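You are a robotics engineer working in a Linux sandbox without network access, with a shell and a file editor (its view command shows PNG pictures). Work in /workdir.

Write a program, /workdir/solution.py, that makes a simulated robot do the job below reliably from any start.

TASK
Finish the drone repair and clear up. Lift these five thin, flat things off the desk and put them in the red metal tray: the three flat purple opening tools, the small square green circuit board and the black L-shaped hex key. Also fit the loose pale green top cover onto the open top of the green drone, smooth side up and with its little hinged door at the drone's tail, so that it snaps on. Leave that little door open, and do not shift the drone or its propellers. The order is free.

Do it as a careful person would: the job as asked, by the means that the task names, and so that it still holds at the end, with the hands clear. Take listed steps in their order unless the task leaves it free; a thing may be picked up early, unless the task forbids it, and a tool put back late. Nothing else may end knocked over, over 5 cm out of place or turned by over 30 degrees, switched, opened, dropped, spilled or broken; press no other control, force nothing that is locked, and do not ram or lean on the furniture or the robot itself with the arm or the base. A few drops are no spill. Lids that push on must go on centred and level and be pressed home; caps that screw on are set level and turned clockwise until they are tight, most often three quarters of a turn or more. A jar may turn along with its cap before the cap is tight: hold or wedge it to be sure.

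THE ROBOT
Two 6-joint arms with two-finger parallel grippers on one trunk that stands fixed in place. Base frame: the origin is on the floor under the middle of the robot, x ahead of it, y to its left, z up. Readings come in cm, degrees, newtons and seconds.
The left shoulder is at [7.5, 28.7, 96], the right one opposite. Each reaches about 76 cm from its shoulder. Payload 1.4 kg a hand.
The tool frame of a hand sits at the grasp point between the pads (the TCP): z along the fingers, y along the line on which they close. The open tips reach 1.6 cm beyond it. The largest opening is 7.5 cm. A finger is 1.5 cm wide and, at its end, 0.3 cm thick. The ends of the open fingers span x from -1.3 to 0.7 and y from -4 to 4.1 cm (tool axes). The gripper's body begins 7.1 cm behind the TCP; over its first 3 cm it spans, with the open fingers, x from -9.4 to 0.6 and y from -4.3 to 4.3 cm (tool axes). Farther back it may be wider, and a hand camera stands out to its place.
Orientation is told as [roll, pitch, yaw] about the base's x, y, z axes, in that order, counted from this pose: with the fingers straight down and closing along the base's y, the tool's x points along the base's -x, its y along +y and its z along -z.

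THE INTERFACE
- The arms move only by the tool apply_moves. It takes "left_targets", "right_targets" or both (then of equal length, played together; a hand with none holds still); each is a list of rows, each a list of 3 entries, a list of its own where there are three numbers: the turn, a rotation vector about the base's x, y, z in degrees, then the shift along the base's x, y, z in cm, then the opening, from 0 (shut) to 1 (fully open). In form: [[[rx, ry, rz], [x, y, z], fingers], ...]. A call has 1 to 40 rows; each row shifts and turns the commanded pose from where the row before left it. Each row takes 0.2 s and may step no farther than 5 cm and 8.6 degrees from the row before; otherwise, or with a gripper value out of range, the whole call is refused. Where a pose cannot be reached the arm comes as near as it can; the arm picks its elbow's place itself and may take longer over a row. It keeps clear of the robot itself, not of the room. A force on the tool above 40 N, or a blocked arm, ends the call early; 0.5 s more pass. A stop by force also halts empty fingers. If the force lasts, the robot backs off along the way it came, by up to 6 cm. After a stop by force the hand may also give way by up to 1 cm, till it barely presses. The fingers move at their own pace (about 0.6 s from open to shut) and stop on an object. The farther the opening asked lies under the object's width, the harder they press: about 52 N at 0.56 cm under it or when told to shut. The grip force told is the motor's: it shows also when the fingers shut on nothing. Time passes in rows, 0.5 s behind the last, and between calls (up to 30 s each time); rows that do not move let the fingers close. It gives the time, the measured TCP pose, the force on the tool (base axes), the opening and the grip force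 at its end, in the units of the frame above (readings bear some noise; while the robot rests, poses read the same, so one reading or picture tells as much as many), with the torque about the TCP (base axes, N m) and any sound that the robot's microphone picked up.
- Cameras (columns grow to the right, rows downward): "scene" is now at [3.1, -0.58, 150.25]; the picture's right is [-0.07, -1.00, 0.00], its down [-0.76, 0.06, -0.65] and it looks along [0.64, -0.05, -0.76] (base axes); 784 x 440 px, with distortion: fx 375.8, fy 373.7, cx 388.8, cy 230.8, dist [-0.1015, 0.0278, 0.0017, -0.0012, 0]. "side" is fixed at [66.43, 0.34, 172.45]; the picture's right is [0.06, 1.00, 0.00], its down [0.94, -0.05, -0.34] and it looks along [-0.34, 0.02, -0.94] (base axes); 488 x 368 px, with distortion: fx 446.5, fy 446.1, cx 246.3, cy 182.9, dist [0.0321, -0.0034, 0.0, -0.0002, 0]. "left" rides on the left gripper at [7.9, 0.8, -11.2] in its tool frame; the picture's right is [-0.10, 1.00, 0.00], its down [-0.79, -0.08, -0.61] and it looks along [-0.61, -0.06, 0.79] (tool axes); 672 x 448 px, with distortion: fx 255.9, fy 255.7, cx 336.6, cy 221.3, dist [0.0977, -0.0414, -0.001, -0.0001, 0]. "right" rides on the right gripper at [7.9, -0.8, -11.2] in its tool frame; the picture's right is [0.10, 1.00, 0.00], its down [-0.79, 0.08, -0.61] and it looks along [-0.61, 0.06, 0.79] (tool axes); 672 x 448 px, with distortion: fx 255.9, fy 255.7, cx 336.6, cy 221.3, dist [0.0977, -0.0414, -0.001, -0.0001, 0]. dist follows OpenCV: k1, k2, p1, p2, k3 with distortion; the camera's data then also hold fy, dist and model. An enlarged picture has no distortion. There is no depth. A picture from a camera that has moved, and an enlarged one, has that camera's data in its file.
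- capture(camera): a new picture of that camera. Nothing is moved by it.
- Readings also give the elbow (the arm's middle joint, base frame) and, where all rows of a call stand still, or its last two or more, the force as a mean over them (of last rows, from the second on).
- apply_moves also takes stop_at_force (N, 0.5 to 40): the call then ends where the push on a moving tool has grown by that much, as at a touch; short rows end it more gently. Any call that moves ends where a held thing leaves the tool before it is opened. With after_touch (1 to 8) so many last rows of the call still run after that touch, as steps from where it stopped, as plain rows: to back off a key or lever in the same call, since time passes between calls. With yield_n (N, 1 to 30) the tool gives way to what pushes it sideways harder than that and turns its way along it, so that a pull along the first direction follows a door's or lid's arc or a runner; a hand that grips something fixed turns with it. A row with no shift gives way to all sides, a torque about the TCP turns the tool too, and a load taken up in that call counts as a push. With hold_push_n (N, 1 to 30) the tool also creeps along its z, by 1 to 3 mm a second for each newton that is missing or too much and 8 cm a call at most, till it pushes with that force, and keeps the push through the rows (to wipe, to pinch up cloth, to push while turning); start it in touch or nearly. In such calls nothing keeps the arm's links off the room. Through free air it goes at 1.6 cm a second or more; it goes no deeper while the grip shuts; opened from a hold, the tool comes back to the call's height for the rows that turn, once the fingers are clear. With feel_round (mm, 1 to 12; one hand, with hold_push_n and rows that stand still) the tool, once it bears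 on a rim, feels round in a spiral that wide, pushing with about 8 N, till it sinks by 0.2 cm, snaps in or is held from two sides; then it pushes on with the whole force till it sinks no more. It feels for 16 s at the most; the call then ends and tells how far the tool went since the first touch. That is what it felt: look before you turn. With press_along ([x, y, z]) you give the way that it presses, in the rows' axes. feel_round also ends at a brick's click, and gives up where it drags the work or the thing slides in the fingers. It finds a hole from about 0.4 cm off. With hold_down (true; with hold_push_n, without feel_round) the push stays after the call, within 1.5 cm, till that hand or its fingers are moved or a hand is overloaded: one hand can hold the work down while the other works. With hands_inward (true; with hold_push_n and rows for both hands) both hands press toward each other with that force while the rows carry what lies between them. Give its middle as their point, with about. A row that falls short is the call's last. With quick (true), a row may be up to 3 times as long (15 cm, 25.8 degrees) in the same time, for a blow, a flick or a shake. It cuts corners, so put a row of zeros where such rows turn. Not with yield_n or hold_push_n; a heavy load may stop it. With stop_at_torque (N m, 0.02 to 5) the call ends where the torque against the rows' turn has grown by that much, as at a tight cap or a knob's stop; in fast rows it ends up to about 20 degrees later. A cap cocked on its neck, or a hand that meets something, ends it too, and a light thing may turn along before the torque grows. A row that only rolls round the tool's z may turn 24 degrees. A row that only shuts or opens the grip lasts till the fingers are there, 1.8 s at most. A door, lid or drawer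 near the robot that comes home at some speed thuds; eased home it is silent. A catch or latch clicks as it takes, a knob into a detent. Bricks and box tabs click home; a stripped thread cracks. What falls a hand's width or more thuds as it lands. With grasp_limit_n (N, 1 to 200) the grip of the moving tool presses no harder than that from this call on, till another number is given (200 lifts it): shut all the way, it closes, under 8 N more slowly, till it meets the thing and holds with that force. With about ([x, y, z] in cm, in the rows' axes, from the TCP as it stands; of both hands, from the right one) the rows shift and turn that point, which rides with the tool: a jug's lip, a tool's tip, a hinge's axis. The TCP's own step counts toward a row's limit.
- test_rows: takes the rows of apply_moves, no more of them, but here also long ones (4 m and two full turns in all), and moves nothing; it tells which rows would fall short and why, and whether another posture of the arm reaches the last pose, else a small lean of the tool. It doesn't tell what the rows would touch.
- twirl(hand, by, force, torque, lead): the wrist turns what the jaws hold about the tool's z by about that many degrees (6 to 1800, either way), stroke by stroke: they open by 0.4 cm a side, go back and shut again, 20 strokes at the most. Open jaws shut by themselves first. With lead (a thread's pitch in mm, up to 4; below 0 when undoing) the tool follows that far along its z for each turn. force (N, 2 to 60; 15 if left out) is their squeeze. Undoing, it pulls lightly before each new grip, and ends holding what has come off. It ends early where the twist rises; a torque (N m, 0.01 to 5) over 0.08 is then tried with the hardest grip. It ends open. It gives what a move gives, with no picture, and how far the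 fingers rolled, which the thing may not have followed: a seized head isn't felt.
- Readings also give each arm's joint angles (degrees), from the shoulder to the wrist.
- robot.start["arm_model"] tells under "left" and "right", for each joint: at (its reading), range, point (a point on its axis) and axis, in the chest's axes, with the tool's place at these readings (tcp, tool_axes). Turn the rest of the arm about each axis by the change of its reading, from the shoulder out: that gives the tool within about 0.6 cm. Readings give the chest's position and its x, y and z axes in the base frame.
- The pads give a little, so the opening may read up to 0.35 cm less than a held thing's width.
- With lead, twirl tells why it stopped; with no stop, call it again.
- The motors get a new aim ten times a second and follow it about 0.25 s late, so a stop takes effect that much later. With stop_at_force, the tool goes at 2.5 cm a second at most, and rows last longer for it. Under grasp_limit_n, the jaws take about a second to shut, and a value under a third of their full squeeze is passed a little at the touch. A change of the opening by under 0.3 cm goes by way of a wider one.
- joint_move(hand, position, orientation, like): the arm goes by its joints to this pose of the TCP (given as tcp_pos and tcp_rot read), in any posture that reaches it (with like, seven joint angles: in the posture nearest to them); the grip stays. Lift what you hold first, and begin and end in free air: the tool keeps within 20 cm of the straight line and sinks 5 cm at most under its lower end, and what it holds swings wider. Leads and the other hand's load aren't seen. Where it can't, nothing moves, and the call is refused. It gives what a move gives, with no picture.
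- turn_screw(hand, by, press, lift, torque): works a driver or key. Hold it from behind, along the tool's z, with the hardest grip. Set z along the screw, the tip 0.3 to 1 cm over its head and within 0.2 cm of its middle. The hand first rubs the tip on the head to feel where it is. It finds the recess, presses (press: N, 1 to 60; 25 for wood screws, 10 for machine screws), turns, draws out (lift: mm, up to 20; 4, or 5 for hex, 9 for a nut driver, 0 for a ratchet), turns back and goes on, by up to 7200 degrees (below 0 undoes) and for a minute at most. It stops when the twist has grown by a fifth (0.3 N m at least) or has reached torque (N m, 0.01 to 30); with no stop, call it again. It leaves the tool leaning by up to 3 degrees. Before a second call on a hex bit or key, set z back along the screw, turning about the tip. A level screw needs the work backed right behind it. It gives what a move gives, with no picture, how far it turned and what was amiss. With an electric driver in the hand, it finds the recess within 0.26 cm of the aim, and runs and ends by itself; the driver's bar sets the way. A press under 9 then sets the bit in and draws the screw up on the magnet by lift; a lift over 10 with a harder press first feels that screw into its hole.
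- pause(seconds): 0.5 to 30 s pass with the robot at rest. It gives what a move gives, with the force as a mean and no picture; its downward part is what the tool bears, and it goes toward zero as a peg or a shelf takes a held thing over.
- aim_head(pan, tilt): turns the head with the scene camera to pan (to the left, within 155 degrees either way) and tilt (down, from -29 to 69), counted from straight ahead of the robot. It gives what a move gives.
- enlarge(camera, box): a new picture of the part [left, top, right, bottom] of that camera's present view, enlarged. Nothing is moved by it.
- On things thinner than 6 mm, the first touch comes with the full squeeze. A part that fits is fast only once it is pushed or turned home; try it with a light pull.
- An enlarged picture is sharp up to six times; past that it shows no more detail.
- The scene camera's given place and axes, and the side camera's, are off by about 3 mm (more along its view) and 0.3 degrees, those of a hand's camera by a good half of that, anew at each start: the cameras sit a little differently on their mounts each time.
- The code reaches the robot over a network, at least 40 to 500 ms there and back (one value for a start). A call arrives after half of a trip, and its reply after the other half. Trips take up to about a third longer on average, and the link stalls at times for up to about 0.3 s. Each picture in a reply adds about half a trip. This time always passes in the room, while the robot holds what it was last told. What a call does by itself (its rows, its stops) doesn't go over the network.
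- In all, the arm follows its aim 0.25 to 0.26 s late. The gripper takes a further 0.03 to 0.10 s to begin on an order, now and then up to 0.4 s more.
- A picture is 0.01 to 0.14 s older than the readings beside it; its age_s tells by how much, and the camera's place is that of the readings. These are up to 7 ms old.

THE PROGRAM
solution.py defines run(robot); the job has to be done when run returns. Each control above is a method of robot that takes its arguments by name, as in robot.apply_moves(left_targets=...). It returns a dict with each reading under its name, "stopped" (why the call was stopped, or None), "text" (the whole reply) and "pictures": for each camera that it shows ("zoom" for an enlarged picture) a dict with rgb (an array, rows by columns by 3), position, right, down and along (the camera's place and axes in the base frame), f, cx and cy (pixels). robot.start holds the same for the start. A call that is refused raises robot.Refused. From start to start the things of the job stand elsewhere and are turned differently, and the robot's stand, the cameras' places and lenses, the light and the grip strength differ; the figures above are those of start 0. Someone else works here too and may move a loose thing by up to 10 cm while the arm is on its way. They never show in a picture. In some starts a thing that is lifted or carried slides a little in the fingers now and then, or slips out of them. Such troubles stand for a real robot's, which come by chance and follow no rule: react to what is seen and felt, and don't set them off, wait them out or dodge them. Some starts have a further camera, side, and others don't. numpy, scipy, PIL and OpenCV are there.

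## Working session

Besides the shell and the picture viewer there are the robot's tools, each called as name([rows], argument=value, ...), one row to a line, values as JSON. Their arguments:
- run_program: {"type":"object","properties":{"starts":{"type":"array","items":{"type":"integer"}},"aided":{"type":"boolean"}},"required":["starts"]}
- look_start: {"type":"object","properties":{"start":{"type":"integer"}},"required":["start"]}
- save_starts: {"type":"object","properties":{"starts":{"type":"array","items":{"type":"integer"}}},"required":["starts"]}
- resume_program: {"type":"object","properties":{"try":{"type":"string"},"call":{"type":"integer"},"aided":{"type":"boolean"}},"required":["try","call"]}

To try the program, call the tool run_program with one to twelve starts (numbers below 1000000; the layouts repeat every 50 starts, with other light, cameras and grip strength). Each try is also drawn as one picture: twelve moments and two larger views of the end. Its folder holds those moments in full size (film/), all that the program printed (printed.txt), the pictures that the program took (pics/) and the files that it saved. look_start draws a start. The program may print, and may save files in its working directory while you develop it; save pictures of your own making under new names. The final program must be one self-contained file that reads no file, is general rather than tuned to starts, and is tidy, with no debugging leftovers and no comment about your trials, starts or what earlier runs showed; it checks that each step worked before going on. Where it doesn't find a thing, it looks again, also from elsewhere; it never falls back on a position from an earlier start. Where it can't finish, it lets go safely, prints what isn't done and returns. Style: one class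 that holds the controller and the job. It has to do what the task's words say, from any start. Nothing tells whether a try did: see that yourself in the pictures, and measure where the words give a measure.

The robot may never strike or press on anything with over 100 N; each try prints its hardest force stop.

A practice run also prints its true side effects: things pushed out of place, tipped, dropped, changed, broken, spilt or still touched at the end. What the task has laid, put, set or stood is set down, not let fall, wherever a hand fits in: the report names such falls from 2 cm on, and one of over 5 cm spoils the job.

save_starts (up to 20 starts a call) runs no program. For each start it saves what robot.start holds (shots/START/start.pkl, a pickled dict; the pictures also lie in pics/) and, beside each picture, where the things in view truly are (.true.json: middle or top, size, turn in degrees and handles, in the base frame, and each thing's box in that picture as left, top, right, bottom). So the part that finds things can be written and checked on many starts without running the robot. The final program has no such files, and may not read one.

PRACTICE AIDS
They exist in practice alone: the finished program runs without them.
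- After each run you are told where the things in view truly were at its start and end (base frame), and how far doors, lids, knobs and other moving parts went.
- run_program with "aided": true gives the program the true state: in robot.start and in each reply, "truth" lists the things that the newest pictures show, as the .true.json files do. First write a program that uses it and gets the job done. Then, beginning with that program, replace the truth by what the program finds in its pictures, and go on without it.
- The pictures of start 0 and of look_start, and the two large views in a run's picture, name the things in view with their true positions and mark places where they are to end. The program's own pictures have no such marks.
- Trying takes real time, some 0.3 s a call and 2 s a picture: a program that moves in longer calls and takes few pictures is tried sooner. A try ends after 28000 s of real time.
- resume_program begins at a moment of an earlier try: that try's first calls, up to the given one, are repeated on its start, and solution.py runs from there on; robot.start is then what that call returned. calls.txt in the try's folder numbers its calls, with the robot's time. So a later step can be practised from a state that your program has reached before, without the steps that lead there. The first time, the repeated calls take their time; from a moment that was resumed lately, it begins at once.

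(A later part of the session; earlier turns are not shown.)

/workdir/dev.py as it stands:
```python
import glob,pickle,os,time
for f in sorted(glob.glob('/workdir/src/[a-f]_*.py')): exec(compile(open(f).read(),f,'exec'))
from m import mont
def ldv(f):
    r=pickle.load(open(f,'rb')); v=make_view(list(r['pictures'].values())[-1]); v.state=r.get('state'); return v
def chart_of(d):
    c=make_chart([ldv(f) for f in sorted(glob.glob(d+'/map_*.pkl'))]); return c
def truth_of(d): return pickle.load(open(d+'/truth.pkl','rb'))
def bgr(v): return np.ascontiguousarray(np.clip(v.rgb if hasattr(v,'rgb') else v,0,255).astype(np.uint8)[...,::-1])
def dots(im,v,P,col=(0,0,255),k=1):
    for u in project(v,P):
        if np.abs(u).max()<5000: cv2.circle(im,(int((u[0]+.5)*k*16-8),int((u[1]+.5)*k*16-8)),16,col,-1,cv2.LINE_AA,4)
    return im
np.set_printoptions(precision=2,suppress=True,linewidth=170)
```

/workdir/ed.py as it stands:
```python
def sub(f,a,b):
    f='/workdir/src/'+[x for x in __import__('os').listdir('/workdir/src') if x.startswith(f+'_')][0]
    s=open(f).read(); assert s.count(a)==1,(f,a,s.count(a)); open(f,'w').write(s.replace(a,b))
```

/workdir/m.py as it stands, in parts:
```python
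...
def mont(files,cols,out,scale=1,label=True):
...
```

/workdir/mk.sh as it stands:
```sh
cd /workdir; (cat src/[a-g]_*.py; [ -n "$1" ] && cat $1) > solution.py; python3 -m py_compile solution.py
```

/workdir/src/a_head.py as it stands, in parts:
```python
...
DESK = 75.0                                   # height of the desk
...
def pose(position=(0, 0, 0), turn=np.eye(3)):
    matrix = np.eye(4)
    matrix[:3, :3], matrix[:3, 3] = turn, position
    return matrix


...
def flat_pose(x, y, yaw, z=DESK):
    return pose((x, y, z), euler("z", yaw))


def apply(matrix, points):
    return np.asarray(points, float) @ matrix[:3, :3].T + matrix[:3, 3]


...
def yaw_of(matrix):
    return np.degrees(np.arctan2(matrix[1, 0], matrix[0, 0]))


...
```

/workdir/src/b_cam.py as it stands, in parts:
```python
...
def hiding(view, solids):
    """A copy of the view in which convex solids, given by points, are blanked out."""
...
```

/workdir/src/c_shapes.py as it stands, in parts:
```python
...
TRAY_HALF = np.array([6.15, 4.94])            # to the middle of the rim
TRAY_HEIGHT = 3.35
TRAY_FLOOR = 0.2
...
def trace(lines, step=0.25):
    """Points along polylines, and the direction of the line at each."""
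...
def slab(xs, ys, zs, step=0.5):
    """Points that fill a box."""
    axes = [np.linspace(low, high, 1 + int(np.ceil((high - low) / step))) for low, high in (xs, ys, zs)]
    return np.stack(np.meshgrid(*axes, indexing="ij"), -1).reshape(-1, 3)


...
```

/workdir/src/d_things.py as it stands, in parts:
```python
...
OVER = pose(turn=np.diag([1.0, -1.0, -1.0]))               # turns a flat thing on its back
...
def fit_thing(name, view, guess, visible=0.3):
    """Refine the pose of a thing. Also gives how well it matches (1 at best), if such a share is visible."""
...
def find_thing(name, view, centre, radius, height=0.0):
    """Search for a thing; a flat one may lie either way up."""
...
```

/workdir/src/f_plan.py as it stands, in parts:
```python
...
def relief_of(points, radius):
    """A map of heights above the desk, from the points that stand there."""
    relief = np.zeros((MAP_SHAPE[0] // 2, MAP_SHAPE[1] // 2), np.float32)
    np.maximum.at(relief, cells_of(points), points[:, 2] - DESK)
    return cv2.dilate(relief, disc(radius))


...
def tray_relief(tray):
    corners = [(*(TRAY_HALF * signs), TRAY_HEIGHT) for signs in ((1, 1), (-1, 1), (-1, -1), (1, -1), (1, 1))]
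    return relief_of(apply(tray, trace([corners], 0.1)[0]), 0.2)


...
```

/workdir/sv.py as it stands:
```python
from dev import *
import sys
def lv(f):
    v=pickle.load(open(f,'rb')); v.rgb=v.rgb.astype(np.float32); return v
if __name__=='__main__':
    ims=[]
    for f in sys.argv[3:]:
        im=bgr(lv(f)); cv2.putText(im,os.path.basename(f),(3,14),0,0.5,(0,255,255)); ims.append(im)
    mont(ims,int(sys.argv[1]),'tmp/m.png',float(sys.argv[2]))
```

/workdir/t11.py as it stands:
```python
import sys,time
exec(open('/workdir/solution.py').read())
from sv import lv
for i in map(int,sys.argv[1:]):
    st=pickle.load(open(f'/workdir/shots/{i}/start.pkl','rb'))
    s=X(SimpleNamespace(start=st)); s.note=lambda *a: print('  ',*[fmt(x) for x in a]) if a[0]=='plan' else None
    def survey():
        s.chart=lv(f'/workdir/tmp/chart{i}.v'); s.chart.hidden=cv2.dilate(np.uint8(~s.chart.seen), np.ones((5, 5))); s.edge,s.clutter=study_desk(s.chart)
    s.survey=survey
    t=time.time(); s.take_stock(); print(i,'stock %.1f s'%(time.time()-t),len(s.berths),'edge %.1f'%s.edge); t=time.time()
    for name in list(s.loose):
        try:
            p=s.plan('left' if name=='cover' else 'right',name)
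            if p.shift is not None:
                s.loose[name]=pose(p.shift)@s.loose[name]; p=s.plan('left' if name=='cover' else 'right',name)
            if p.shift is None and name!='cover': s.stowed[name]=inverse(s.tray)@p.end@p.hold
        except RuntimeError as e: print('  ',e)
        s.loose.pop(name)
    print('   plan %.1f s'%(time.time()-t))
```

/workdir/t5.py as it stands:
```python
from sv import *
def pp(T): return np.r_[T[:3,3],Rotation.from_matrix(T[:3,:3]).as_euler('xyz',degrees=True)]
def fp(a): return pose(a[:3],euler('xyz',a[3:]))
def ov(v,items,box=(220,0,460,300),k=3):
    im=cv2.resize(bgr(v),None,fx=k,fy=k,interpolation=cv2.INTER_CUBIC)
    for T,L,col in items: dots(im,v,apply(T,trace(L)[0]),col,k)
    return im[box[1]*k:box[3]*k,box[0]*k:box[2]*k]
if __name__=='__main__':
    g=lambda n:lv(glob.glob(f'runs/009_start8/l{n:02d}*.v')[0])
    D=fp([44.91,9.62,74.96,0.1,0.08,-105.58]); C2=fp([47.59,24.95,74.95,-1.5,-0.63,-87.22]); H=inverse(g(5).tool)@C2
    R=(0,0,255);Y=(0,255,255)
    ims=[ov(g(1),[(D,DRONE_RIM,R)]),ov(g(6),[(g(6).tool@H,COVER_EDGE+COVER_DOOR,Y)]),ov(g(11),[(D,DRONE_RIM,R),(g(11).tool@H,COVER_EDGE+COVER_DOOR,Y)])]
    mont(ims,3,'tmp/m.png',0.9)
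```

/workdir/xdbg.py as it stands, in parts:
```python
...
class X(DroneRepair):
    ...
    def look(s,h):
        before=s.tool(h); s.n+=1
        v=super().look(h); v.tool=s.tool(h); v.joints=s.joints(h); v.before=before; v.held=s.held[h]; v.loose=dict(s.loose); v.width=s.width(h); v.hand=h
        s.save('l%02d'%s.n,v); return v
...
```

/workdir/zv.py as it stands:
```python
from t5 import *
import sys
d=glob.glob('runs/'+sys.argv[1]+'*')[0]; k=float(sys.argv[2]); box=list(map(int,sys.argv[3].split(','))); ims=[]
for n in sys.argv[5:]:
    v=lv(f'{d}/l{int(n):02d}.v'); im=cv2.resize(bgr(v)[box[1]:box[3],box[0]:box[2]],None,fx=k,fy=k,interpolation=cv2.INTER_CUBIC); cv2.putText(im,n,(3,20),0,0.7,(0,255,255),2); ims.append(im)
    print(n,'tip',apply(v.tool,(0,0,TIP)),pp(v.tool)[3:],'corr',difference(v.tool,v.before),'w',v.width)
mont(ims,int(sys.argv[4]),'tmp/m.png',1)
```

run_program(starts=[61,52])

```text
start 61: the program ran to its end; ended at 398 s after 162 calls; force stops 0; side effects: none; picture: runs/018_start61/film.png
truly, at the start (base frame, cm): hex key middle [46.6, -29.1, 75.2], turned -172.0 degrees; red battery tray top [52.9, -7.7, 75.2], turned -64.0 degrees; wide opening wedge middle [51.9, -17.3, 75.2], turned 86.0 degrees; pry tool middle [60.7, -20.9, 75.2], turned -71.0 degrees; steel case opener middle [60.9, -27.6, 75.2], turned 154.0 degrees; spare motor board middle [50.7, -33.9, 75.1], turned 91.0 degrees; camera drone middle [47.7, 8.3, 77.0], turned -101.0 degrees; rear right motor middle [38.1, 0.6, 77.4], turned to 0.0 degrees (shut 0.0, open 360.0); rear right second propeller blade middle [37.4, -2.6, 78.0], turned to -0.0 degrees (shut 0.0, open 360.0); rear right first propeller blade middle [40.8, 0.1,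 78.0], turned to 0.0 degrees (shut 0.0, open 360.0); rear right drone arm middle [39.7, 2.5, 76.5], turned to 0.0 degrees (shut 0.0, open 100.0); chipped propeller blade middle [39.0, 16.0, 78.1], turned to -0.0 degrees (shut 0.0, open 360.0); rear left first propeller blade middle [41.0, 15.9, 78.0], turned to 0.0 degrees (shut 0.0, open 360.0); rear left motor middle [40.6, 18.6, 77.4], turned to 0.0 degrees (shut 0.0, open 360.0); rear left drone arm middle [41.6, 16.5, 76.5], turned to 0.0 degrees (shut 0.0, open 100.0); front right motor middle [50.7, -1.0, 79.5], turned to 0.0 degrees (shut 0.0, open 360.0)
truly, at the end (base frame, cm): hex key middle [46.6, -29.1, 75.2], turned -172.0 degrees; red battery tray top [52.9, -7.7, 75.2], turned -64.0 degrees; wide opening wedge middle [52.6, -17.0, 75.2], turned 80.0 degrees; pry tool middle [60.7, -20.9, 75.2], turned -71.0 degrees; steel case opener middle [60.9, -27.6, 75.2], turned 154.0 degrees; spare motor board middle [50.7, -33.9, 75.1], turned 91.0 degrees; camera drone middle [47.7, 8.3, 77.0], turned -101.0 degrees; red battery tray middle [52.9, -7.7, 76.7], turned -64.0 degrees; front right second propeller blade middle [50.8, -4.1, 80.1], turned to -0.0 degrees (shut 0.0, open 360.0); right key middle [68.0, -12.4, 77.0], slid to -0.0 (shut 0.0, open 0.3); down key middle [68.0, -10.5, 77.0], slid to -0.0 (shut 0.0, open 0.3); front right first propeller blade middle [53.3, -0.8, 80.1], turned to -0.0 degrees (shut 0.0, open 360.0); front right motor middle [50.7, -1.0, 79.5], turned to 0.0 degrees (shut 0.0, open 360.0); left key middle [68.0, -8.6, 77.0], slid to -0.0 (shut 0.0, open 0.3); up key middle [69.9, -10.5, 77.0], slid to -0.0 (shut 0.0, open 0.3); front right drone arm middle [50.4, 0.5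, 78.1], turned to 0.0 degrees (shut 0.0, open 100.0)
truly, parts that move: rear right motor turns from 0 (shut) to 360 (open) degrees: 0 at the start, 0 to 0 on the way, 0 at the end; rear right second propeller blade turns from 0 (shut) to 360 (open) degrees: -0 at the start, -0 to -0 on the way, -0 at the end; rear right first propeller blade turns from 0 (shut) to 360 (open) degrees: 0 at the start, 0 to 0 on the way, 0 at the end; rear right drone arm turns from 0 (shut) to 100 (open) degrees: 0 at the start, 0 to 0 on the way, 0 at the end; chipped propeller blade turns from 0 (shut) to 360 (open) degrees: -0 at the start, -0 to -0 on the way, -0 at the end; rear left first propeller blade turns from 0 (shut) to 360 (open) degrees: 0 at the start, 0 to 0 on the way, 0 at the end; rear left motor turns from 0 (shut) to 360 (open) degrees: 0 at the start, 0 to 0 on the way, 0 at the end; rear left drone arm turns from 0 (shut) to 100 (open) degrees: 0 at the start, 0 to 0 on the way, 0 at the end
-2.9 skip; skip; skip; t10 F25 1.60 1.59 held; t20 F25 1.60 1.60 held; t10 F12 1.65 1.64 held; t20 F12 1.62 1.65 held; t30 F20 1.61 1.61 held
-1.8 skip; t4 F25 1.60 1.60 held; skip; t10 F25 1.61 1.56 held; t20 F25 1.60 1.60 held; t10 F12 1.60 1.60 held; t20 F12 1.69 1.65 held; t30 F20 1.58 1.56 held

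start 52: the program ran to its end; ended at 210 s after 81 calls; force stops 0; side effects: none; picture: runs/018_start52/film.png
truly, at the start (base frame, cm): hex key middle [41.0, -18.2, 75.2], turned 153.0 degrees; red battery tray top [50.3, -1.5, 75.2], turned -89.0 degrees; wide opening wedge middle [47.6, -10.4, 75.2], turned 95.0 degrees; pry tool middle [54.6, -27.9, 75.2], turned 162.0 degrees; steel case opener middle [51.1, -15.6, 75.2], turned -112.0 degrees; spare motor board middle [48.0, -41.0, 75.1], turned -29.0 degrees; camera drone middle [41.5, 13.5, 77.0], turned -96.0 degrees; rear right second propeller blade middle [32.0, 1.8, 78.0], turned to -0.0 degrees (shut 0.0, open 360.0); rear right motor middle [32.5, 5.1, 77.4], turned to 0.0 degrees (shut 0.0, open 360.0); rear right first propeller blade middle [35.2, 4.7, 78.0], turned to 0.0 degrees (shut 0.0, open 360.0); rear right drone arm middle [33.9, 7.0, 76.5], turned to 0.0 degrees (shut 0.0, open 100.0); chipped propeller blade middle [32.2, 20.5, 78.1], turned to -0.0 degrees (shut 0.0, open 360.0); front right motor middle [45.2, 4.5, 79.5], turned to 0.0 degrees (shut 0.0, open 360.0); front right second propeller blade middle [45.5, 1.3, 80.1], turned to -0.0 degrees (shut 0.0, open 360.0); rear left first propeller blade middle [34.2, 20.5, 78.0], turned to 0.0 degrees (shut 0.0, open 360.0); front right drone arm middle [44.8, 5.9, 78.1], turned to 0.0 degrees (shut 0.0, open 100.0)
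truly, at the end (base frame, cm): hex key middle [41.0, -18.2, 75.2], turned 153.0 degrees; red battery tray top [50.3, -1.5, 75.2], turned -89.0 degrees; wide opening wedge middle [49.1, -9.0, 75.2], turned 76.0 degrees; pry tool middle [54.6, -27.9, 75.2], turned 162.0 degrees; steel case opener middle [51.1, -15.6, 75.2], turned -112.0 degrees; spare motor board middle [48.0, -41.0, 75.1], turned -29.0 degrees; camera drone middle [41.5, 13.5, 77.0], turned -96.0 degrees; red battery tray middle [50.3, -1.5, 76.7], turned -89.0 degrees; right key middle [63.0, -7.4, 77.0], slid to -0.0 (shut 0.0, open 0.3); front right second propeller blade middle [45.5, 1.3, 80.1], turned to -0.0 degrees (shut 0.0, open 360.0); down key middle [63.0, -5.5, 77.0], slid to -0.0 (shut 0.0, open 0.3); left key middle [63.0, -3.6, 77.0], slid to -0.0 (shut 0.0, open 0.3); up key middle [64.9, -5.5, 77.0], slid to -0.0 (shut 0.0, open 0.3); second ctrl key middle [63.0, -1.0, 77.0], slid to -0.0 (shut 0.0, open 0.3); front right first propeller blade middle [47.8, 4.8, 80.1], turned to -0.0 degrees (shut 0.0, open 360.0); front right motor middle [45.2, 4.5, 79.5], turned to 0.0 degrees (shut 0.0, open 360.0)
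truly, parts that move: rear right second propeller blade turns from 0 (shut) to 360 (open) degrees: -0 at the start, -0 to -0 on the way, -0 at the end; rear right motor turns from 0 (shut) to 360 (open) degrees: 0 at the start, 0 to 0 on the way, 0 at the end; rear right first propeller blade turns from 0 (shut) to 360 (open) degrees: 0 at the start, 0 to 0 on the way, 0 at the end; rear right drone arm turns from 0 (shut) to 100 (open) degrees: 0 at the start, 0 to 0 on the way, 0 at the end; chipped propeller blade turns from 0 (shut) to 360 (open) degrees: -0 at the start, -0 to -0 on the way, -0 at the end; front right motor turns from 0 (shut) to 360 (open) degrees: 0 at the start, 0 to 0 on the way, 0 at the end; front right second propeller blade turns from 0 (shut) to 360 (open) degrees: -0 at the start, -0 to -0 on the way, -0 at the end; rear left first propeller blade turns from 0 (shut) to 360 (open) degrees: 0 at the start, 0 to 0 on the way, 0 at the end
-2.5 t0 F25 1.65 1.61 held; t4 F25 1.63 1.65 held; skip; t10 F25 1.59 1.59 held; t20 F25 1.62 1.62 held; t10 F12 1.64 1.63 held; skip; skip
0.5 skip; skip; skip; skip; skip; skip; skip; skip
```

```bash
cd /workdir
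python3 - <<'E'
from ed import sub
sub('d','[(-0.7, 0, 0, 1.45), (0.5, 0, 0, 1.25), (-2.0, 0, 0, 1.65)]','[(-2.5, 0, 0, 1.65), (-2.0, 0, 0, 1.65), (-2.9, -0.05, 0, 1.65)]')
sub('f','''def tray_relief(tray):
    corners = [(*(TRAY_HALF * signs), TRAY_HEIGHT) for signs in ((1, 1), (-1, 1), (-1, -1), (1, -1), (1, 1))]
    return relief_of(apply(tray, trace([corners], 0.1)[0]), 0.2)
''','''def tray_walls(tray):
    x, y = TRAY_HALF
    spans = [((-x, x), (side * y,) * 2) for side in (-1, 1)] + [((side * x,) * 2, (-y, y)) for side in (-1, 1)]
    return [apply(tray, np.r_[slab(xs, ys, (0.3, 0.3), 0.1), slab(xs, ys, (TRAY_HEIGHT,) * 2, 0.1)]) for xs, ys in spans]


def near_walls(tray, eye):
    """The tray's walls that are seen from outside, and so hide a part of its floor."""
    return [wall for wall in tray_walls(tray) if (eye - wall.mean(0))[:2] @ (wall.mean(0) - tray[:3, 3])[:2] > 0]
''')
sub('g','tray_relief(self.tray)','relief_of(np.vstack(tray_walls(self.tray)), 0.2)')
sub('g','''        seen, score = find_thing(name, self.look(hand), place[:3, 3], 8, TRAY_FLOOR + 0.2)
''','''        view = self.look(hand)
        view = hiding(view, near_walls(self.tray, view.pose[:3, 3]))
        seen, score = fit_thing(name, view, laid_flat(place, DESK + TRAY_FLOOR + 0.2))
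        if score < 0.6:
            seen, score = max((seen, score), find_thing(name, view, place[:3, 3], 8, TRAY_FLOOR + 0.2), key=lambda fit: fit[1])
''')
sub('d','''def thing_layers(name):''','''def laid_flat(place, height):
    return flat_pose(*place[:2, 3], yaw_of(place), height) @ (OVER if place[2, 2] < 0 else np.eye(4))


def thing_layers(name):''')
E
sh mk.sh xdbg.py
```

```text
(no output)
```

run_program(starts=[0,1,6])

```text
start 0: the program ran to its end; ended at 617 s after 280 calls; force stops 0; side effects: none; picture: runs/019_start0/film.png
truly, at the start (base frame, cm): hex key middle [36.9, -18.6, 75.2], turned -87.0 degrees; red battery tray top [42.5, -1.9, 75.2], turned -105.0 degrees; wide opening wedge middle [43.7, -11.0, 75.2], turned 90.0 degrees; pry tool middle [58.0, -19.9, 75.2], turned 162.0 degrees; steel case opener middle [56.6, -10.1, 75.2], turned -7.0 degrees; spare motor board middle [36.9, -28.7, 75.1], turned -75.0 degrees; camera drone middle [48.0, 16.7, 77.0], turned -100.0 degrees; rear right second propeller blade middle [37.6, 5.7, 78.0], turned to -3.7 degrees (shut 0.0, open 360.0); rear right motor middle [38.5, 8.9, 77.4], turned to -0.1 degrees (shut 0.0, open 360.0); rear right first propeller blade middle [41.2, 8.4, 78.0], turned to 0.0 degrees (shut 0.0, open 360.0); rear right drone arm middle [40.0, 10.8, 76.5], turned to 0.0 degrees (shut 0.0, open 100.0); chipped propeller blade middle [39.2, 24.3, 78.1], turned to -0.0 degrees (shut 0.0, open 360.0); rear left first propeller blade middle [41.2, 24.2, 78.0], turned to 0.0 degrees (shut 0.0, open 360.0); red battery tray middle [42.5, -1.9, 76.7], turned -105.0 degrees; rear left motor middle [40.8, 26.9, 77.4], turned to 0.0 degrees (shut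 0.0, open 360.0); rear left drone arm middle [41.8, 24.8, 76.5], turned to 0.0 degrees (shut 0.0, open 100.0)
truly, at the end (base frame, cm): hex key middle [42.6, -2.6, 75.4], turned 120.0 degrees; red battery tray top [42.5, -1.9, 75.2], turned -105.0 degrees; wide opening wedge middle [42.6, -1.5, 75.7], turned 81.0 degrees; pry tool middle [42.0, -4.0, 75.6], turned -94.0 degrees; steel case opener middle [41.3, -2.2, 75.8], turned 84.0 degrees; spare motor board middle [42.8, -2.7, 76.2], turned -15.0 degrees; camera drone middle [48.3, 16.6, 77.0], turned -102.0 degrees; drone top cover middle [49.2, 16.9, 79.0], turned -100.0 degrees; battery door middle [42.2, 17.9, 79.5], turned to 0.1 degrees (shut 75.0, open 0.0); front left second propeller blade middle [52.3, 22.1, 80.2], turned to 10.6 degrees (shut 0.0, open 360.0); front left first propeller blade middle [52.4, 23.3, 80.0], turned to 0.5 degrees (shut 0.0, open 360.0); drone camera middle [54.7, 15.9, 77.1], turned to 0.1 degrees (shut 0.0, open -85.0); rear left first propeller blade middle [41.7, 24.4, 78.0], turned to 0.1 degrees (shut 0.0, open 360.0); front left drone arm middle [53.3, 23.5, 78.1], turned to 0.0 degrees (shut 0.0, open 100.0); screw of the front left second propeller blade middle [54.3, 24.1, 80.3], turned -110.0 degrees; front right drone arm middle [50.8, 8.8, 78.1], turned to 0.0 degrees (shut 0.0, open 100.0)
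truly, parts that move: rear right second propeller blade turns from 0 (shut) to 360 (open) degrees: -3.7 at the start, -3.7 to -3.7 on the way, -3.7 at the end; rear right motor turns from 0 (shut) to 360 (open) degrees: -0.1 at the start, -0.1 to -0.1 on the way, -0.1 at the end; rear right first propeller blade turns from 0 (shut) to 360 (open) degrees: 0 at the start, 0 to 0 on the way, 0 at the end; rear right drone arm turns from 0 (shut) to 100 (open) degrees: 0 at the start, 0 to 0 on the way, 0 at the end; chipped propeller blade turns from 0 (shut) to 360 (open) degrees: -0 at the start, -0 to -0 on the way, -0 at the end; rear left first propeller blade turns from 0 (shut) to 360 (open) degrees: 0 at the start, 0 to 0.1 on the way, 0.1 at the end; rear left motor turns from 0 (shut) to 360 (open) degrees: 0 at the start, 0 to 0 on the way, 0 at the end; rear left drone arm turns from 0 (shut) to 100 (open) degrees: 0 at the start, 0 to 0 on the way, 0 at the end
Setback: the right arm stopped: stopped in row 3 (right hand): the held thing left the tool; the commanded pose is now the measured one
Setback: the right arm stopped: stopped in row 4 (right hand): the held thing left the tool; the commanded pose is now the measured one
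Setback: the right camera does not recognise the desk
stowed 5 snapped True t 616.2 cpu 163

start 1: the program crashed; ended at 159 s after 88 calls; force stops 1, the hardest at 40 N; side effects: none; picture: runs/019_start1/film.png
truly, at the start (base frame, cm): hex key middle [32.8, -14.0, 75.2], turned -81.0 degrees; red battery tray top [41.5, 2.1, 75.2], turned 90.0 degrees; wide opening wedge middle [38.7, -6.0, 75.2], turned 90.0 degrees; pry tool middle [50.7, -6.4, 75.2], turned 92.0 degrees; steel case opener middle [50.8, -18.3, 75.2], turned 100.0 degrees; spare motor board middle [43.9, -26.3, 75.1], turned -38.0 degrees; camera drone middle [44.0, 14.2, 77.1], turned 75.0 degrees; front left motor middle [37.8, 6.4, 79.7], turned to -0.1 degrees (shut 0.0, open 360.0); front left first propeller blade middle [39.5, 7.9, 80.2], turned to 0.6 degrees (shut 0.0, open 360.0); front left second propeller blade middle [39.8, 8.8, 80.4], turned to 1.0 degrees (shut 0.0, open 360.0); front left drone arm middle [38.6, 7.6, 78.3], turned to 0.0 degrees (shut 0.0, open 100.0); drone camera middle [37.7, 15.3, 77.2], turned to 0.0 degrees (shut 0.0, open -85.0); front right first propeller blade middle [39.2, 23.8, 80.1], turned to -1.0 degrees (shut 0.0, open 360.0); red battery tray middle [41.5, 2.1, 76.7], turned 90.0 degrees; front right motor middle [41.8, 23.7, 79.5], turned to 0.1 degrees (shut 0.0, open 360.0); front right drone arm middle [41.9, 22.2, 78.1], turned to 0.1 degrees (shut 0.0, open 100.0)
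truly, at the end (base frame, cm): hex key middle [41.7, -0.3, 75.4], turned 173.0 degrees; red battery tray top [41.5, 2.1, 75.2], turned 90.0 degrees; wide opening wedge middle [41.7, 3.1, 75.4], turned 92.0 degrees; pry tool middle [50.7, -6.4, 75.2], turned 92.0 degrees; steel case opener middle [50.8, -18.3, 75.2], turned 100.0 degrees; spare motor board middle [43.9, -26.3, 75.1], turned -38.0 degrees; camera drone middle [44.0, 14.2, 77.1], turned 75.0 degrees; red battery tray middle [41.5, 2.1, 76.7], turned 90.0 degrees; rear left motor middle [50.4, 3.4, 77.5], turned to -0.1 degrees (shut 0.0, open 360.0); right key middle [58.0, -2.4, 77.0], slid to -0.0 (shut 0.0, open 0.3); rear left drone arm middle [49.6, 5.5, 76.6], turned to -0.0 degrees (shut 0.0, open 100.0); down key middle [58.0, -0.5, 77.0], slid to -0.0 (shut 0.0, open 0.3); rear left first propeller blade middle [50.2, 6.1, 78.1], turned to -0.2 degrees (shut 0.0, open 360.0); chipped propeller blade middle [52.2, 5.8, 78.1], turned to 0.2 degrees (shut 0.0, open 360.0); left key middle [58.0, 1.4, 77.0], slid to -0.0 (shut 0.0, open 0.3); front left motor middle [37.8, 6.4, 79.7], turned to -0.1 degrees (shut 0.0, open 360.0)
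truly, parts that move: front left motor turns from 0 (shut) to 360 (open) degrees: -0.1 at the start, -0.1 to -0.1 on the way, -0.1 at the end; front left first propeller blade turns from 0 (shut) to 360 (open) degrees: 0.6 at the start, 0.6 to 0.6 on the way, 0.6 at the end; front left second propeller blade turns from 0 (shut) to 360 (open) degrees: 1 at the start, 1 to 1 on the way, 1 at the end; front left drone arm turns from 0 (shut) to 100 (open) degrees: 0 at the start, 0 to 0 on the way, 0 at the end; drone camera turns from 0 (shut) to -85 (open) degrees: 0 at the start, 0 to 0 on the way, 0 at the end; front right first propeller blade turns from 0 (shut) to 360 (open) degrees: -1 at the start, -1 to -1 on the way, -1 at the end; front right motor turns from 0 (shut) to 360 (open) degrees: 0.1 at the start, 0.1 to 0.1 on the way, 0.1 at the end; front right drone arm turns from 0 (shut) to 100 (open) degrees: 0.1 at the start, 0.1 to 0.1 on the way, 0.1 at the end
Setback: the right camera does not recognise the desk
Setback: the right camera does not recognise the desk
Traceback (most recent call last):
  File "solution.py", line 1222, in run
    t=time.process_time(); s=X(robot); s.run(); print('stowed',len(s.stowed),'snapped',s.snapped,'t',s.state['t'],'cpu %.0f'%(time.process_time()-t))
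                                       ~~~~~^^
  File "solution.py", line 1171, in run
    self.take_stock()
    ~~~~~~~~~~~~~~~^^
  File "solution.py", line 974, in take_stock
    self.survey()
    ~~~~~~~~~~~^^
  File "solution.py", line 1212, in survey
    super().survey(); s.save('chart%02d'%s.n,s.chart)
    ~~~~~~~~~~~~~~^^
  File "solution.py", line 921, in survey
    self.park(hand)
    ~~~~~~~~~^^^^^^
  File "solution.py", line 903, in park
    self.rise(hand, DESK + 14 - self.tool(hand)[2, 3])
    ~~~~~~~~~^^^^^^^^^^^^^^^^^^^^^^^^^^^^^^^^^^^^^^^^^
  File "solution.py", line 884, in rise
    self.line(hand, raised(self.tool(hand), height), 1.5)
    ~~~~~~~~~^^^^^^^^^^^^^^^^^^^^^^^^^^^^^^^^^^^^^^^^^^^^
  File "solution.py", line 868, in line
    self.follow(hand, self.route_to(hand, goal, pace), touch)
    ~~~~~~~~~~~^^^^^^^^^^^^^^^^^^^^^^^^^^^^^^^^^^^^^^^^^^^^^^
  File "solution.py", line 858, in follow
    self.send(hand, forward(self.models[hand], np.array(commands))[0])
    ~~~~~~~~~^^^^^^^^^^^^^^^^^^^^^^^^^^^^^^^^^^^^^^^^^^^^^^^^^^^^^^^^^
  File "solution.py", line 1218, in send
    try: super().send(h,*a,**k)
         ~~~~~~~~~~~~^^^^^^^^^^
  File "solution.py", line 847, in send
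    raise RuntimeError(f"the {hand} arm stopped: {self.state['stopped']}")
RuntimeError: the right arm stopped: stopped in row 7 (right hand): the force on the tool passed its limit at 40 N (the readings are from after the stop); the commanded pose is now the measured one

start 6: the program ran to its end; ended at 444 s after 268 calls; force stops 0; side effects: none; picture: runs/019_start6/film.png
truly, at the start (base frame, cm): hex key middle [44.2, -21.0, 75.2], turned -107.0 degrees; red battery tray top [53.8, 3.7, 75.2], turned -84.0 degrees; wide opening wedge middle [44.8, -9.9, 75.2], turned -2.0 degrees; pry tool middle [56.9, -19.0, 75.2], turned 83.0 degrees; steel case opener middle [61.7, -7.3, 75.2], turned 0.0 degrees; spare motor board middle [51.4, -11.4, 75.1], turned -157.0 degrees; camera drone middle [52.3, 18.7, 77.0], turned 145.0 degrees; front right second propeller blade middle [39.7, 21.0, 80.1], turned to -0.0 degrees (shut 0.0, open 360.0); front right first propeller blade middle [41.7, 17.3, 80.1], turned to -0.0 degrees (shut 0.0, open 360.0); front right motor middle [42.6, 19.7, 79.5], turned to 0.0 degrees (shut 0.0, open 360.0); front right drone arm middle [44.1, 19.4, 78.1], turned to 0.0 degrees (shut 0.0, open 100.0); drone camera middle [49.1, 13.1, 77.1], turned to 0.0 degrees (shut 0.0, open -85.0); rear right first propeller blade middle [47.6, 28.4, 78.0], turned to 0.0 degrees (shut 0.0, open 360.0); rear right second propeller blade middle [46.5, 32.6, 78.0], turned to -0.0 degrees (shut 0.0, open 360.0); front left second propeller blade middle [56.0, 12.9, 80.2], turned to 0.0 degrees (shut 0.0, open 360.0); rear right motor middle [49.2, 30.6, 77.4], turned to 0.0 degrees (shut 0.0, open 360.0)
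truly, at the end (base frame, cm): hex key middle [53.7, 3.8, 75.4], turned -157.0 degrees; red battery tray top [53.8, 3.7, 75.2], turned -84.0 degrees; wide opening wedge middle [54.2, 3.7, 75.4], turned -71.0 degrees; pry tool middle [53.2, 4.0, 75.8], turned 134.0 degrees; steel case opener middle [55.5, 3.3, 75.7], turned -26.0 degrees; spare motor board middle [51.8, 3.4, 76.1], turned -82.0 degrees; camera drone middle [52.0, 18.7, 77.0], turned 146.0 degrees; rear right second propeller blade middle [46.1, 32.5, 78.0], turned to -0.0 degrees (shut 0.0, open 360.0); front right second propeller blade middle [39.5, 20.8, 80.1], turned to 0.1 degrees (shut 0.0, open 360.0); screw of the rear right second propeller blade middle [48.0, 30.6, 78.1], turned 143.0 degrees; rear right first propeller blade middle [47.3, 28.3, 78.0], turned to -0.0 degrees (shut 0.0, open 360.0); screw of the rear right first propeller blade middle [49.0, 30.5, 78.1], turned 143.0 degrees; rear right motor middle [48.8, 30.5, 77.4], turned to -0.0 degrees (shut 0.0, open 360.0); screw of the front right second propeller blade middle [41.6, 19.3, 80.2], turned 143.0 degrees; screw of the front right first propeller blade middle [42.6, 19.5, 80.2], turned 143.0 degrees; front right motor middle [42.4, 19.6, 79.5], turned to 0.1 degrees (shut 0.0, open 360.0)
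truly, parts that move: front right second propeller blade turns from 0 (shut) to 360 (open) degrees: -0 at the start, -0 to 0.1 on the way, 0.1 at the end; front right first propeller blade turns from 0 (shut) to 360 (open) degrees: -0 at the start, -0 to -0 on the way, -0 at the end; front right motor turns from 0 (shut) to 360 (open) degrees: 0 at the start, 0 to 0.1 on the way, 0.1 at the end; front right drone arm turns from 0 (shut) to 100 (open) degrees: 0 at the start, 0 to 0.7 on the way, 0 at the end; drone camera turns from 0 (shut) to -85 (open) degrees: 0 at the start, 0 to 0 on the way, 0 at the end; rear right first propeller blade turns from 0 (shut) to 360 (open) degrees: 0 at the start, 0 to 0 on the way, -0 at the end; rear right second propeller blade turns from 0 (shut) to 360 (open) degrees: -0 at the start, -0 to -0 on the way, -0 at the end; front left second propeller blade turns from 0 (shut) to 360 (open) degrees: 0 at the start, 0 to 0 on the way, 0 at the end
Setback: the board is not seen in the tray
stowed 4 snapped True t 441.4 cpu 116
```

```bash
cd /workdir && for s in 0 1 6; do echo == $s; grep -v -E "stock|tray|spot .* (0\.9|1\.0)" runs/019_start$s/log.txt | cut -c1-150 | sed 's/stopped in row.*right hand)://; s/the commanded.*one//' | awk '!/hold/ || $5<0.7 || /cover/'; done
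```

```text
== 0
   9 L00 drone 1.00 [48.50 17.18 75.01 | 0.0 -0.1 -7.0]
   9 L00 plan hex key 35.84 -19.34 75.00 h93 t-0 s9 op1.6 cost 3.2/4.8 -> 43.78 -0.22 75.24 h-60 t-0 s0
  46 L01 spot hex key 0.79 [35.83 -18.32 75.00 | 0.0 0.0 -86.8]
  56 L02 spot hex key 0.85 [35.88 -18.32 75.00 | 0.0 0.0 -87.3]
  63 L02 shut hex key 0.42 [36.19 -19.36 76.26 | 170.8 0.1 -87.4]
  76 L05 berth 1.54 [43.89 -0.32 76.80 | 180.0 0.0 120.0]
  98 L07 stowed hex key 0.54 [0.05 -0.76 -0.16 | 173.8 -6.7 -44.8]
  98 L07 plan wedge 46.38 -10.64 75.06 h-4 t10 s4 op2.8 cost 3.1/5.0 -> 41.31 -0.51 75.80 h150 t10 s0
 128 L09 shut wedge 1.52 [45.93 -10.89 76.41 | 175.9 9.8 175.6]
 132 L10 EVENT None  the held thing left the tool;  46.14 -10.84 77.15 h-4 t10
 142 L10 drone 0.99 [48.50 17.18 75.01 | 0.0 -0.1 -7.1]
 142 L10 plan wedge 46.51 -10.80 75.15 h-2 t20 s-0 op2.8 cost 2.8/4.4 -> 44.91 -1.45 75.85 h0 t20 s0
 190 L12 shut wedge 1.53 [45.99 -10.66 76.48 | 179.7 20.5 178.2]
 198 L14 EVENT thud  the held thing left the tool;  45.45 -5.54 79.68 h-0 t20 
 208 L14 drone 0.99 [48.50 17.18 75.01 | 0.0 -0.1 -7.0]
 208 L14 plan wedge 53.04 -19.33 75.00 h-27 t-0 s0 op3.5 cost 1.0/2.5 -> 40.63 -0.41 75.70 h-30 t-0 s0
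 260 L16 shut wedge 1.60 [53.04 -19.16 76.24 | 179.9 -0.1 152.6]
 271 L19 hold wedge 0.44 [-0.13 0.17 -0.00 | 0.0 0.0 -1.8]
 271 L19 berth 1.53 [40.72 -0.65 76.93 | 180.0 0.0 158.0]
 278 L20 hold wedge 0.22 [-0.24 -0.27 -0.00 | 0.0 0.0 -3.3]
 290 L21 stowed wedge 0.84 [0.26 -0.44 0.57 | 0.0 -0.3 -10.9]
 290 L21 plan pry tool 58.40 -19.48 75.00 h-102 t-0 s0 op2.5 cost 1.0/2.8 -> 43.01 -3.12 75.70 h0 t-0 s0
 319 L23 shut pry tool 0.75 [58.71 -19.14 76.34 | 179.8 -0.3 79.2]
 330 L26 berth 1.58 [42.49 -2.89 77.02 | -180.0 0.0 -180.0]
 347 L28 stowed pry tool 0.95 [-0.12 0.50 -0.57 | 0.0 -0.2 2.9]
 347 L28 plan case opener 57.11 -8.61 75.12 h-100 t-15 s0 op4.0 cost 1.3/5.0 -> 40.91 -1.52 76.22 h-15 t-15 s-0
 356 L29 spot case opener 0.79 [57.02 -9.67 75.00 | 0.0 0.0 80.9]
 367 L30 spot case opener 0.84 [57.01 -9.65 75.00 | 0.0 0.0 80.9]
 377 L30 shut case opener 2.07 [57.24 -9.06 76.42 | 179.8 -15.3 81.3]
 392 L31 drone 0.99 [48.50 17.18 75.01 | 0.0 -0.1 -7.1]
 392 L31 plan case opener 57.29 -8.62 75.12 h-100 t-15 s0 op4.0 cost 1.3/4.9 -> 40.92 -1.52 76.22 h-15 t-15 s-0
 421 L32 spot case opener 0.73 [57.26 -9.65 75.00 | 0.0 0.0 79.9]
 432 L33 spot case opener 0.66 [57.31 -9.61 75.00 | 0.0 0.0 79.8]
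 443 L33 shut case opener 2.08 [57.24 -8.91 76.29 | -179.8 -15.3 80.1]
 455 L36 berth 3.73 [40.98 -1.91 77.65 | 180.0 -15.0 173.0]
 478 L38 stowed case opener 0.67 [-0.10 0.06 -1.46 | 0.4 -0.6 1.5]
 478 L38 plan board 37.57 -28.24 75.06 h16 t10 s-0 op6.2 cost 1.1/5.7 -> 43.35 -1.84 76.56 h75 t10 s0
 504 L40 shut board 4.31 [37.38 -28.40 76.21 | 179.9 10.2 -163.9]
 504 L41 hold board 0.62 [-0.27 -0.00 0.00 | -0.0 0.0 -0.6]
 507 L42 hold board 0.62 [0.03 -0.10 -0.00 | -0.0 0.0 -0.1]
 514 L43 hold board 0.49 [-0.12 0.12 -0.00 | -0.0 -0.0 0.8]
 514 L43 berth 4.56 [43.40 -1.91 78.08 | -180.0 10.0 -105.0]
 524 L44 hold board 0.53 [0.00 -0.03 -0.00 | -0.0 -0.0 0.3]
 536 L45 stowed board 0.81 [0.42 0.01 -1.65 | 0.1 -0.3 -1.3]
 544 L45 plan cover 47.83 31.75 75.23 h-88 t30 s0 op7.2 cost 2.4/4.4 -> 48.44 17.52 78.51 h-7 t33 s-1
 550 L46 drone 0.89 [48.52 17.20 75.02 | 0.1 0.1 -7.1]
 550 L46 plan cover 47.83 31.75 75.23 h-88 t30 s0 op7.2 cost 2.4/4.4 -> 48.47 17.53 78.52 h-7 t32 s-1
 566 L48 spot cover 0.76 [47.46 30.95 75.12 | -0.9 -1.2 -87.8]
 576 L48 shut cover 5.27 [47.58 32.75 76.71 | -179.6 30.1 92.5]
 576 L49 hold cover 0.75 [0.25 -0.31 0.08 | 0.3 -2.8 1.3]
 580 L50 hold cover 0.78 [0.03 -0.03 0.03 | 0.2 -0.3 -0.2]
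 588 L51 hold cover 0.71 [0.02 -0.00 0.01 | 0.1 -0.6 -0.1]
 594 L51 down 1.20 False [0.05 -0.04 1.09 | -0.1 0.2 -0.2]
 594 L52 hold cover 0.74 [-0.04 -0.05 0.01 | -0.2 -0.2 -0.0]
 601 L52 down 0.30 False [0.18 0.07 0.45 | -0.2 -0.5 0.2]
 607 L52 down 0.00 False [0.20 -0.06 0.31 | -0.1 -0.5 -0.1]
 611 L52 EVENT snap None 48.63 17.60 78.69 h-7 t28 s-1
 613 L52 down -0.20 True [0.38 -0.13 0.26 | -0.1 -0.8 -0.1]
 616 L53 seated 0.68 True [0.19 0.07 0.04 | -3.0 -0.2 -0.3]
== 1
   8 L00 drone 0.97 [43.93 13.97 74.99 | 0.1 -0.2 167.4]
   8 L00 plan hex key 31.20 -15.32 75.00 h98 t-0 s0 op1.6 cost 1.3/2.4 -> 40.87 1.38 75.20 h-15 t-0 s0
  39 L01 spot hex key 0.87 [31.07 -14.30 75.00 | 0.0 0.0 -82.0]
  53 L02 shut hex key 0.48 [31.15 -15.41 76.86 | -179.8 -0.2 -81.4]
  63 L05 berth 1.17 [40.76 1.07 77.08 | 180.0 0.0 173.0]
  78 L07 stowed hex key 0.43 [0.06 0.05 0.11 | 0.3 -0.3 -0.2]
  78 L07 plan wedge 40.71 -6.22 75.06 h-5 t10 s0 op2.8 cost 2.3/3.5 -> 43.20 3.37 75.26 h0 t10 s0
  98 L09 shut wedge 1.60 [40.26 -6.27 76.94 | -179.9 9.7 175.3]
 105 L12 berth 1.17 [43.13 2.79 77.17 | -180.0 10.0 -180.0]
 120 L14 stowed wedge 1.01 [0.08 -0.04 -0.13 | -0.0 -0.3 -0.5]
 120 L14 plan pry tool 50.74 -6.54 75.06 h7 t10 s0 op2.5 cost 1.4/3.4 -> 43.15 1.53 75.76 h30 t10 s0
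 134 L15 drone 0.97 [43.93 13.96 74.99 | 0.1 -0.2 167.4]
 134 L15 plan pry tool 50.72 -6.55 75.06 h7 t10 s0 op2.5 cost 1.1/3.1 -> 42.10 1.60 75.76 h45 t10 s0
 159 L16 EVENT None  the force on the tool passed its limit at 40 N (the readings are from after the stop); the commande
== 6
   8 L00 drone 0.97 [52.07 18.67 74.99 | -0.1 -0.1 -121.9]
   8 L00 plan hex key 42.04 -22.03 75.06 h72 t10 s0 op2.3 cost 1.5/3.1 -> 51.51 4.06 75.79 h15 t20 s0
  38 L01 spot hex key 0.85 [42.56 -20.65 75.00 | 0.0 0.0 -107.0]
  45 L02 spot hex key 0.67 [42.53 -20.60 75.00 | 0.0 0.0 -106.9]
  52 L02 shut hex key 0.47 [41.76 -22.52 76.46 | 179.9 9.7 -106.8]
  60 L05 berth 1.38 [50.61 4.26 77.11 | -180.0 20.0 -157.0]
  77 L07 stowed hex key 0.65 [2.15 0.21 -0.38 | 0.9 -10.5 -3.3]
  77 L07 plan wedge 44.45 -12.02 75.06 h83 t10 s0 op3.5 cost 1.1/2.5 -> 51.61 3.07 75.62 h15 t20 s0
 101 L09 shut wedge 1.61 [44.56 -12.40 76.61 | 179.9 10.5 -96.8]
 101 L10 hold wedge 0.67 [0.04 -0.21 -0.00 | -0.0 0.0 -3.6]
 109 L12 berth 1.31 [50.79 2.62 77.09 | -180.0 20.0 -173.0]
 127 L14 stowed wedge 0.76 [1.69 0.72 -1.16 | 0.9 9.5 9.3]
 127 L14 plan pry tool 56.96 -18.90 75.06 h-2 t10 s0 op2.5 cost 1.1/3.3 -> 52.57 3.27 76.07 h30 t20 s0
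 149 L16 shut pry tool 0.82 [56.70 -19.02 76.53 | -179.9 10.0 178.2]
 157 L19 berth 2.67 [52.44 2.70 77.45 | 180.0 20.0 -142.0]
 173 L21 stowed pry tool 0.75 [0.57 -0.05 -1.18 | 0.0 10.6 -1.0]
 173 L21 plan case opener SLIDE 61.74 -6.63 75.62 h-3 t30 s-0 by [-1.56 -8.86  0.  ]
 201 L24 spot case opener 0.75 [61.03 -12.04 75.00 | 0.0 0.0 86.4]
 201 L24 plan case opener SLIDE 61.46 -11.47 75.62 h-4 t30 s-0 by [-4.5  -7.79  0.  ]
 227 L27 spot case opener 0.77 [58.67 -16.49 75.00 | 0.0 0.0 85.8]
 227 L27 plan case opener 58.74 -15.50 75.22 h86 t30 s0 op4.0 cost 2.4/5.2 -> 55.28 4.71 76.22 h60 t30 s0
 234 L28 spot case opener 0.85 [58.84 -16.51 75.00 | 0.0 0.0 86.9]
 244 L29 spot case opener 0.76 [58.96 -16.52 75.00 | 0.0 0.0 86.7]
 253 L29 shut case opener 2.06 [59.02 -16.23 76.45 | -180.0 30.6 -93.3]
 261 L32 berth 2.91 [55.17 3.82 77.48 | -180.0 30.0 -112.0]
 279 L34 stowed case opener 0.74 [0.35 -0.14 -0.75 | -0.3 -0.7 -5.6]
 279 L34 plan board 51.25 -11.63 75.06 h-67 t10 s0 op6.2 cost 1.1/5.7 -> 51.51 4.06 76.41 h15 t20 s0
 300 L36 shut board 4.31 [51.04 -11.18 76.52 | 179.9 9.9 113.0]
 310 L39 hold board 0.48 [-0.19 0.28 -0.04 | 1.0 -0.0 -5.4]
 310 L39 berth 4.64 [51.21 3.22 77.81 | -180.0 20.0 -173.0]
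 317 L40 hold board 0.36 [-0.19 -0.01 -0.04 | 0.6 -0.0 -3.3]
 328 L41 stowed board 0.40 [-0.44 -0.16 -0.82 | 1.0 10.2 -178.0]
 337 L41 drone 0.96 [52.07 18.67 74.99 | -0.1 -0.1 -121.9]
 337 L41 plan cover SLIDE 52.25 36.67 76.30 h-88 t-0 s0 by [1.04 5.91 0.  ]
 352 L42 drone 0.90 [52.07 18.71 74.96 | -0.5 -0.3 -121.9]
 352 L42 plan cover SLIDE 52.25 36.67 76.30 h-88 t-0 s0 by [1.04 5.91 0.  ]
 359 L43 spot cover 0.85 [51.89 35.24 74.91 | -0.2 -0.2 -88.0]
 367 L44 spot cover 0.87 [51.90 35.24 74.94 | -0.2 -0.6 -87.8]
 380 L45 plan cover 53.17 41.59 75.00 h92 t-0 s0 op7.2 cost 1.0/2.1 -> 52.64 18.94 78.30 h58 t-2 s2
 398 L47 spot cover 0.84 [52.81 40.23 74.89 | -0.7 -0.0 -88.4]
 406 L47 shut cover 5.38 [53.02 41.64 76.68 | 179.8 -0.1 -88.2]
 406 L48 hold cover 0.87 [0.05 -0.00 -0.04 | -0.8 -0.2 0.0]
 409 L49 hold cover 0.86 [-0.02 -0.01 -0.03 | -0.4 -0.4 0.1]
 414 L50 hold cover 0.76 [0.03 -0.01 0.02 | 0.3 -0.5 -0.0]
 420 L50 down 1.20 False [0.09 -0.08 0.86 | -0.2 0.0 0.1]
 420 L51 hold cover 0.80 [-0.04 0.03 -0.01 | 0.3 0.4 0.0]
 425 L51 down 0.30 False [-0.05 -0.02 0.33 | -0.3 -0.1 0.1]
 427 L51 EVENT snap None 52.32 19.16 78.40 h58 t-2 s1
 430 L51 down 0.00 True [0.15 -0.18 -0.04 | -0.2 0.2 0.4]
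 433 L52 seated 0.81 True [0.17 -0.20 -0.02 | 0.0 0.6 0.5]
 441 L52 drone 0.09 [34.61 16.18 75.00 | 0.0 -0.0 54.2]
```

```bash
cd /workdir && ls runs/019_start1/pics | tail -32 | tr '\n' ' '; tail -8 runs/019_start1/calls.txt | cut -c1-300; python3 - <<'E'
from sv import *
ims=[]
fs=sorted(glob.glob('runs/019_start1/pics/*right.png')); ims.append(cv2.imread(fs[-1]))
fs=sorted(glob.glob('runs/019_start0/pics/*right.png')); print(len(fs)); ims.append(cv2.imread(fs[31]))
for r,n in ((0,7),(1,7),(6,7),(6,41)): ims.append(bgr(lv(f'runs/019_start{r}/l{n:02d}.v')))
mont(ims,3,'tmp/m.png',0.9)
E
```

```text
065_right.json 065_right.png 068_right.json 068_right.png 070_right.json 070_right.png 076_right.json 076_right.png 084_right.json 084_right.png 087_right.json 087_right.png 092_scene.json 092_scene.png 093_zoom.json 093_zoom.png 094_zoom.json 094_zoom.png 095_zoom.json 095_zoom.png 096_zoom.json 096_zoom.png 097_zoom.json 097_zoom.png 098_zoom.json 098_zoom.png 099_zoom.json 099_zoom.png 100_zoom.json 100_zoom.png 103_right.json 103_right.png 81 134.1 s enlarge
82 134.2 s enlarge
83 134.4 s enlarge
84 134.5 s enlarge
85 134.7 s enlarge
86 156.0 s apply_moves
87 156.1 s capture
88 158.9 s apply_moves
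46
```

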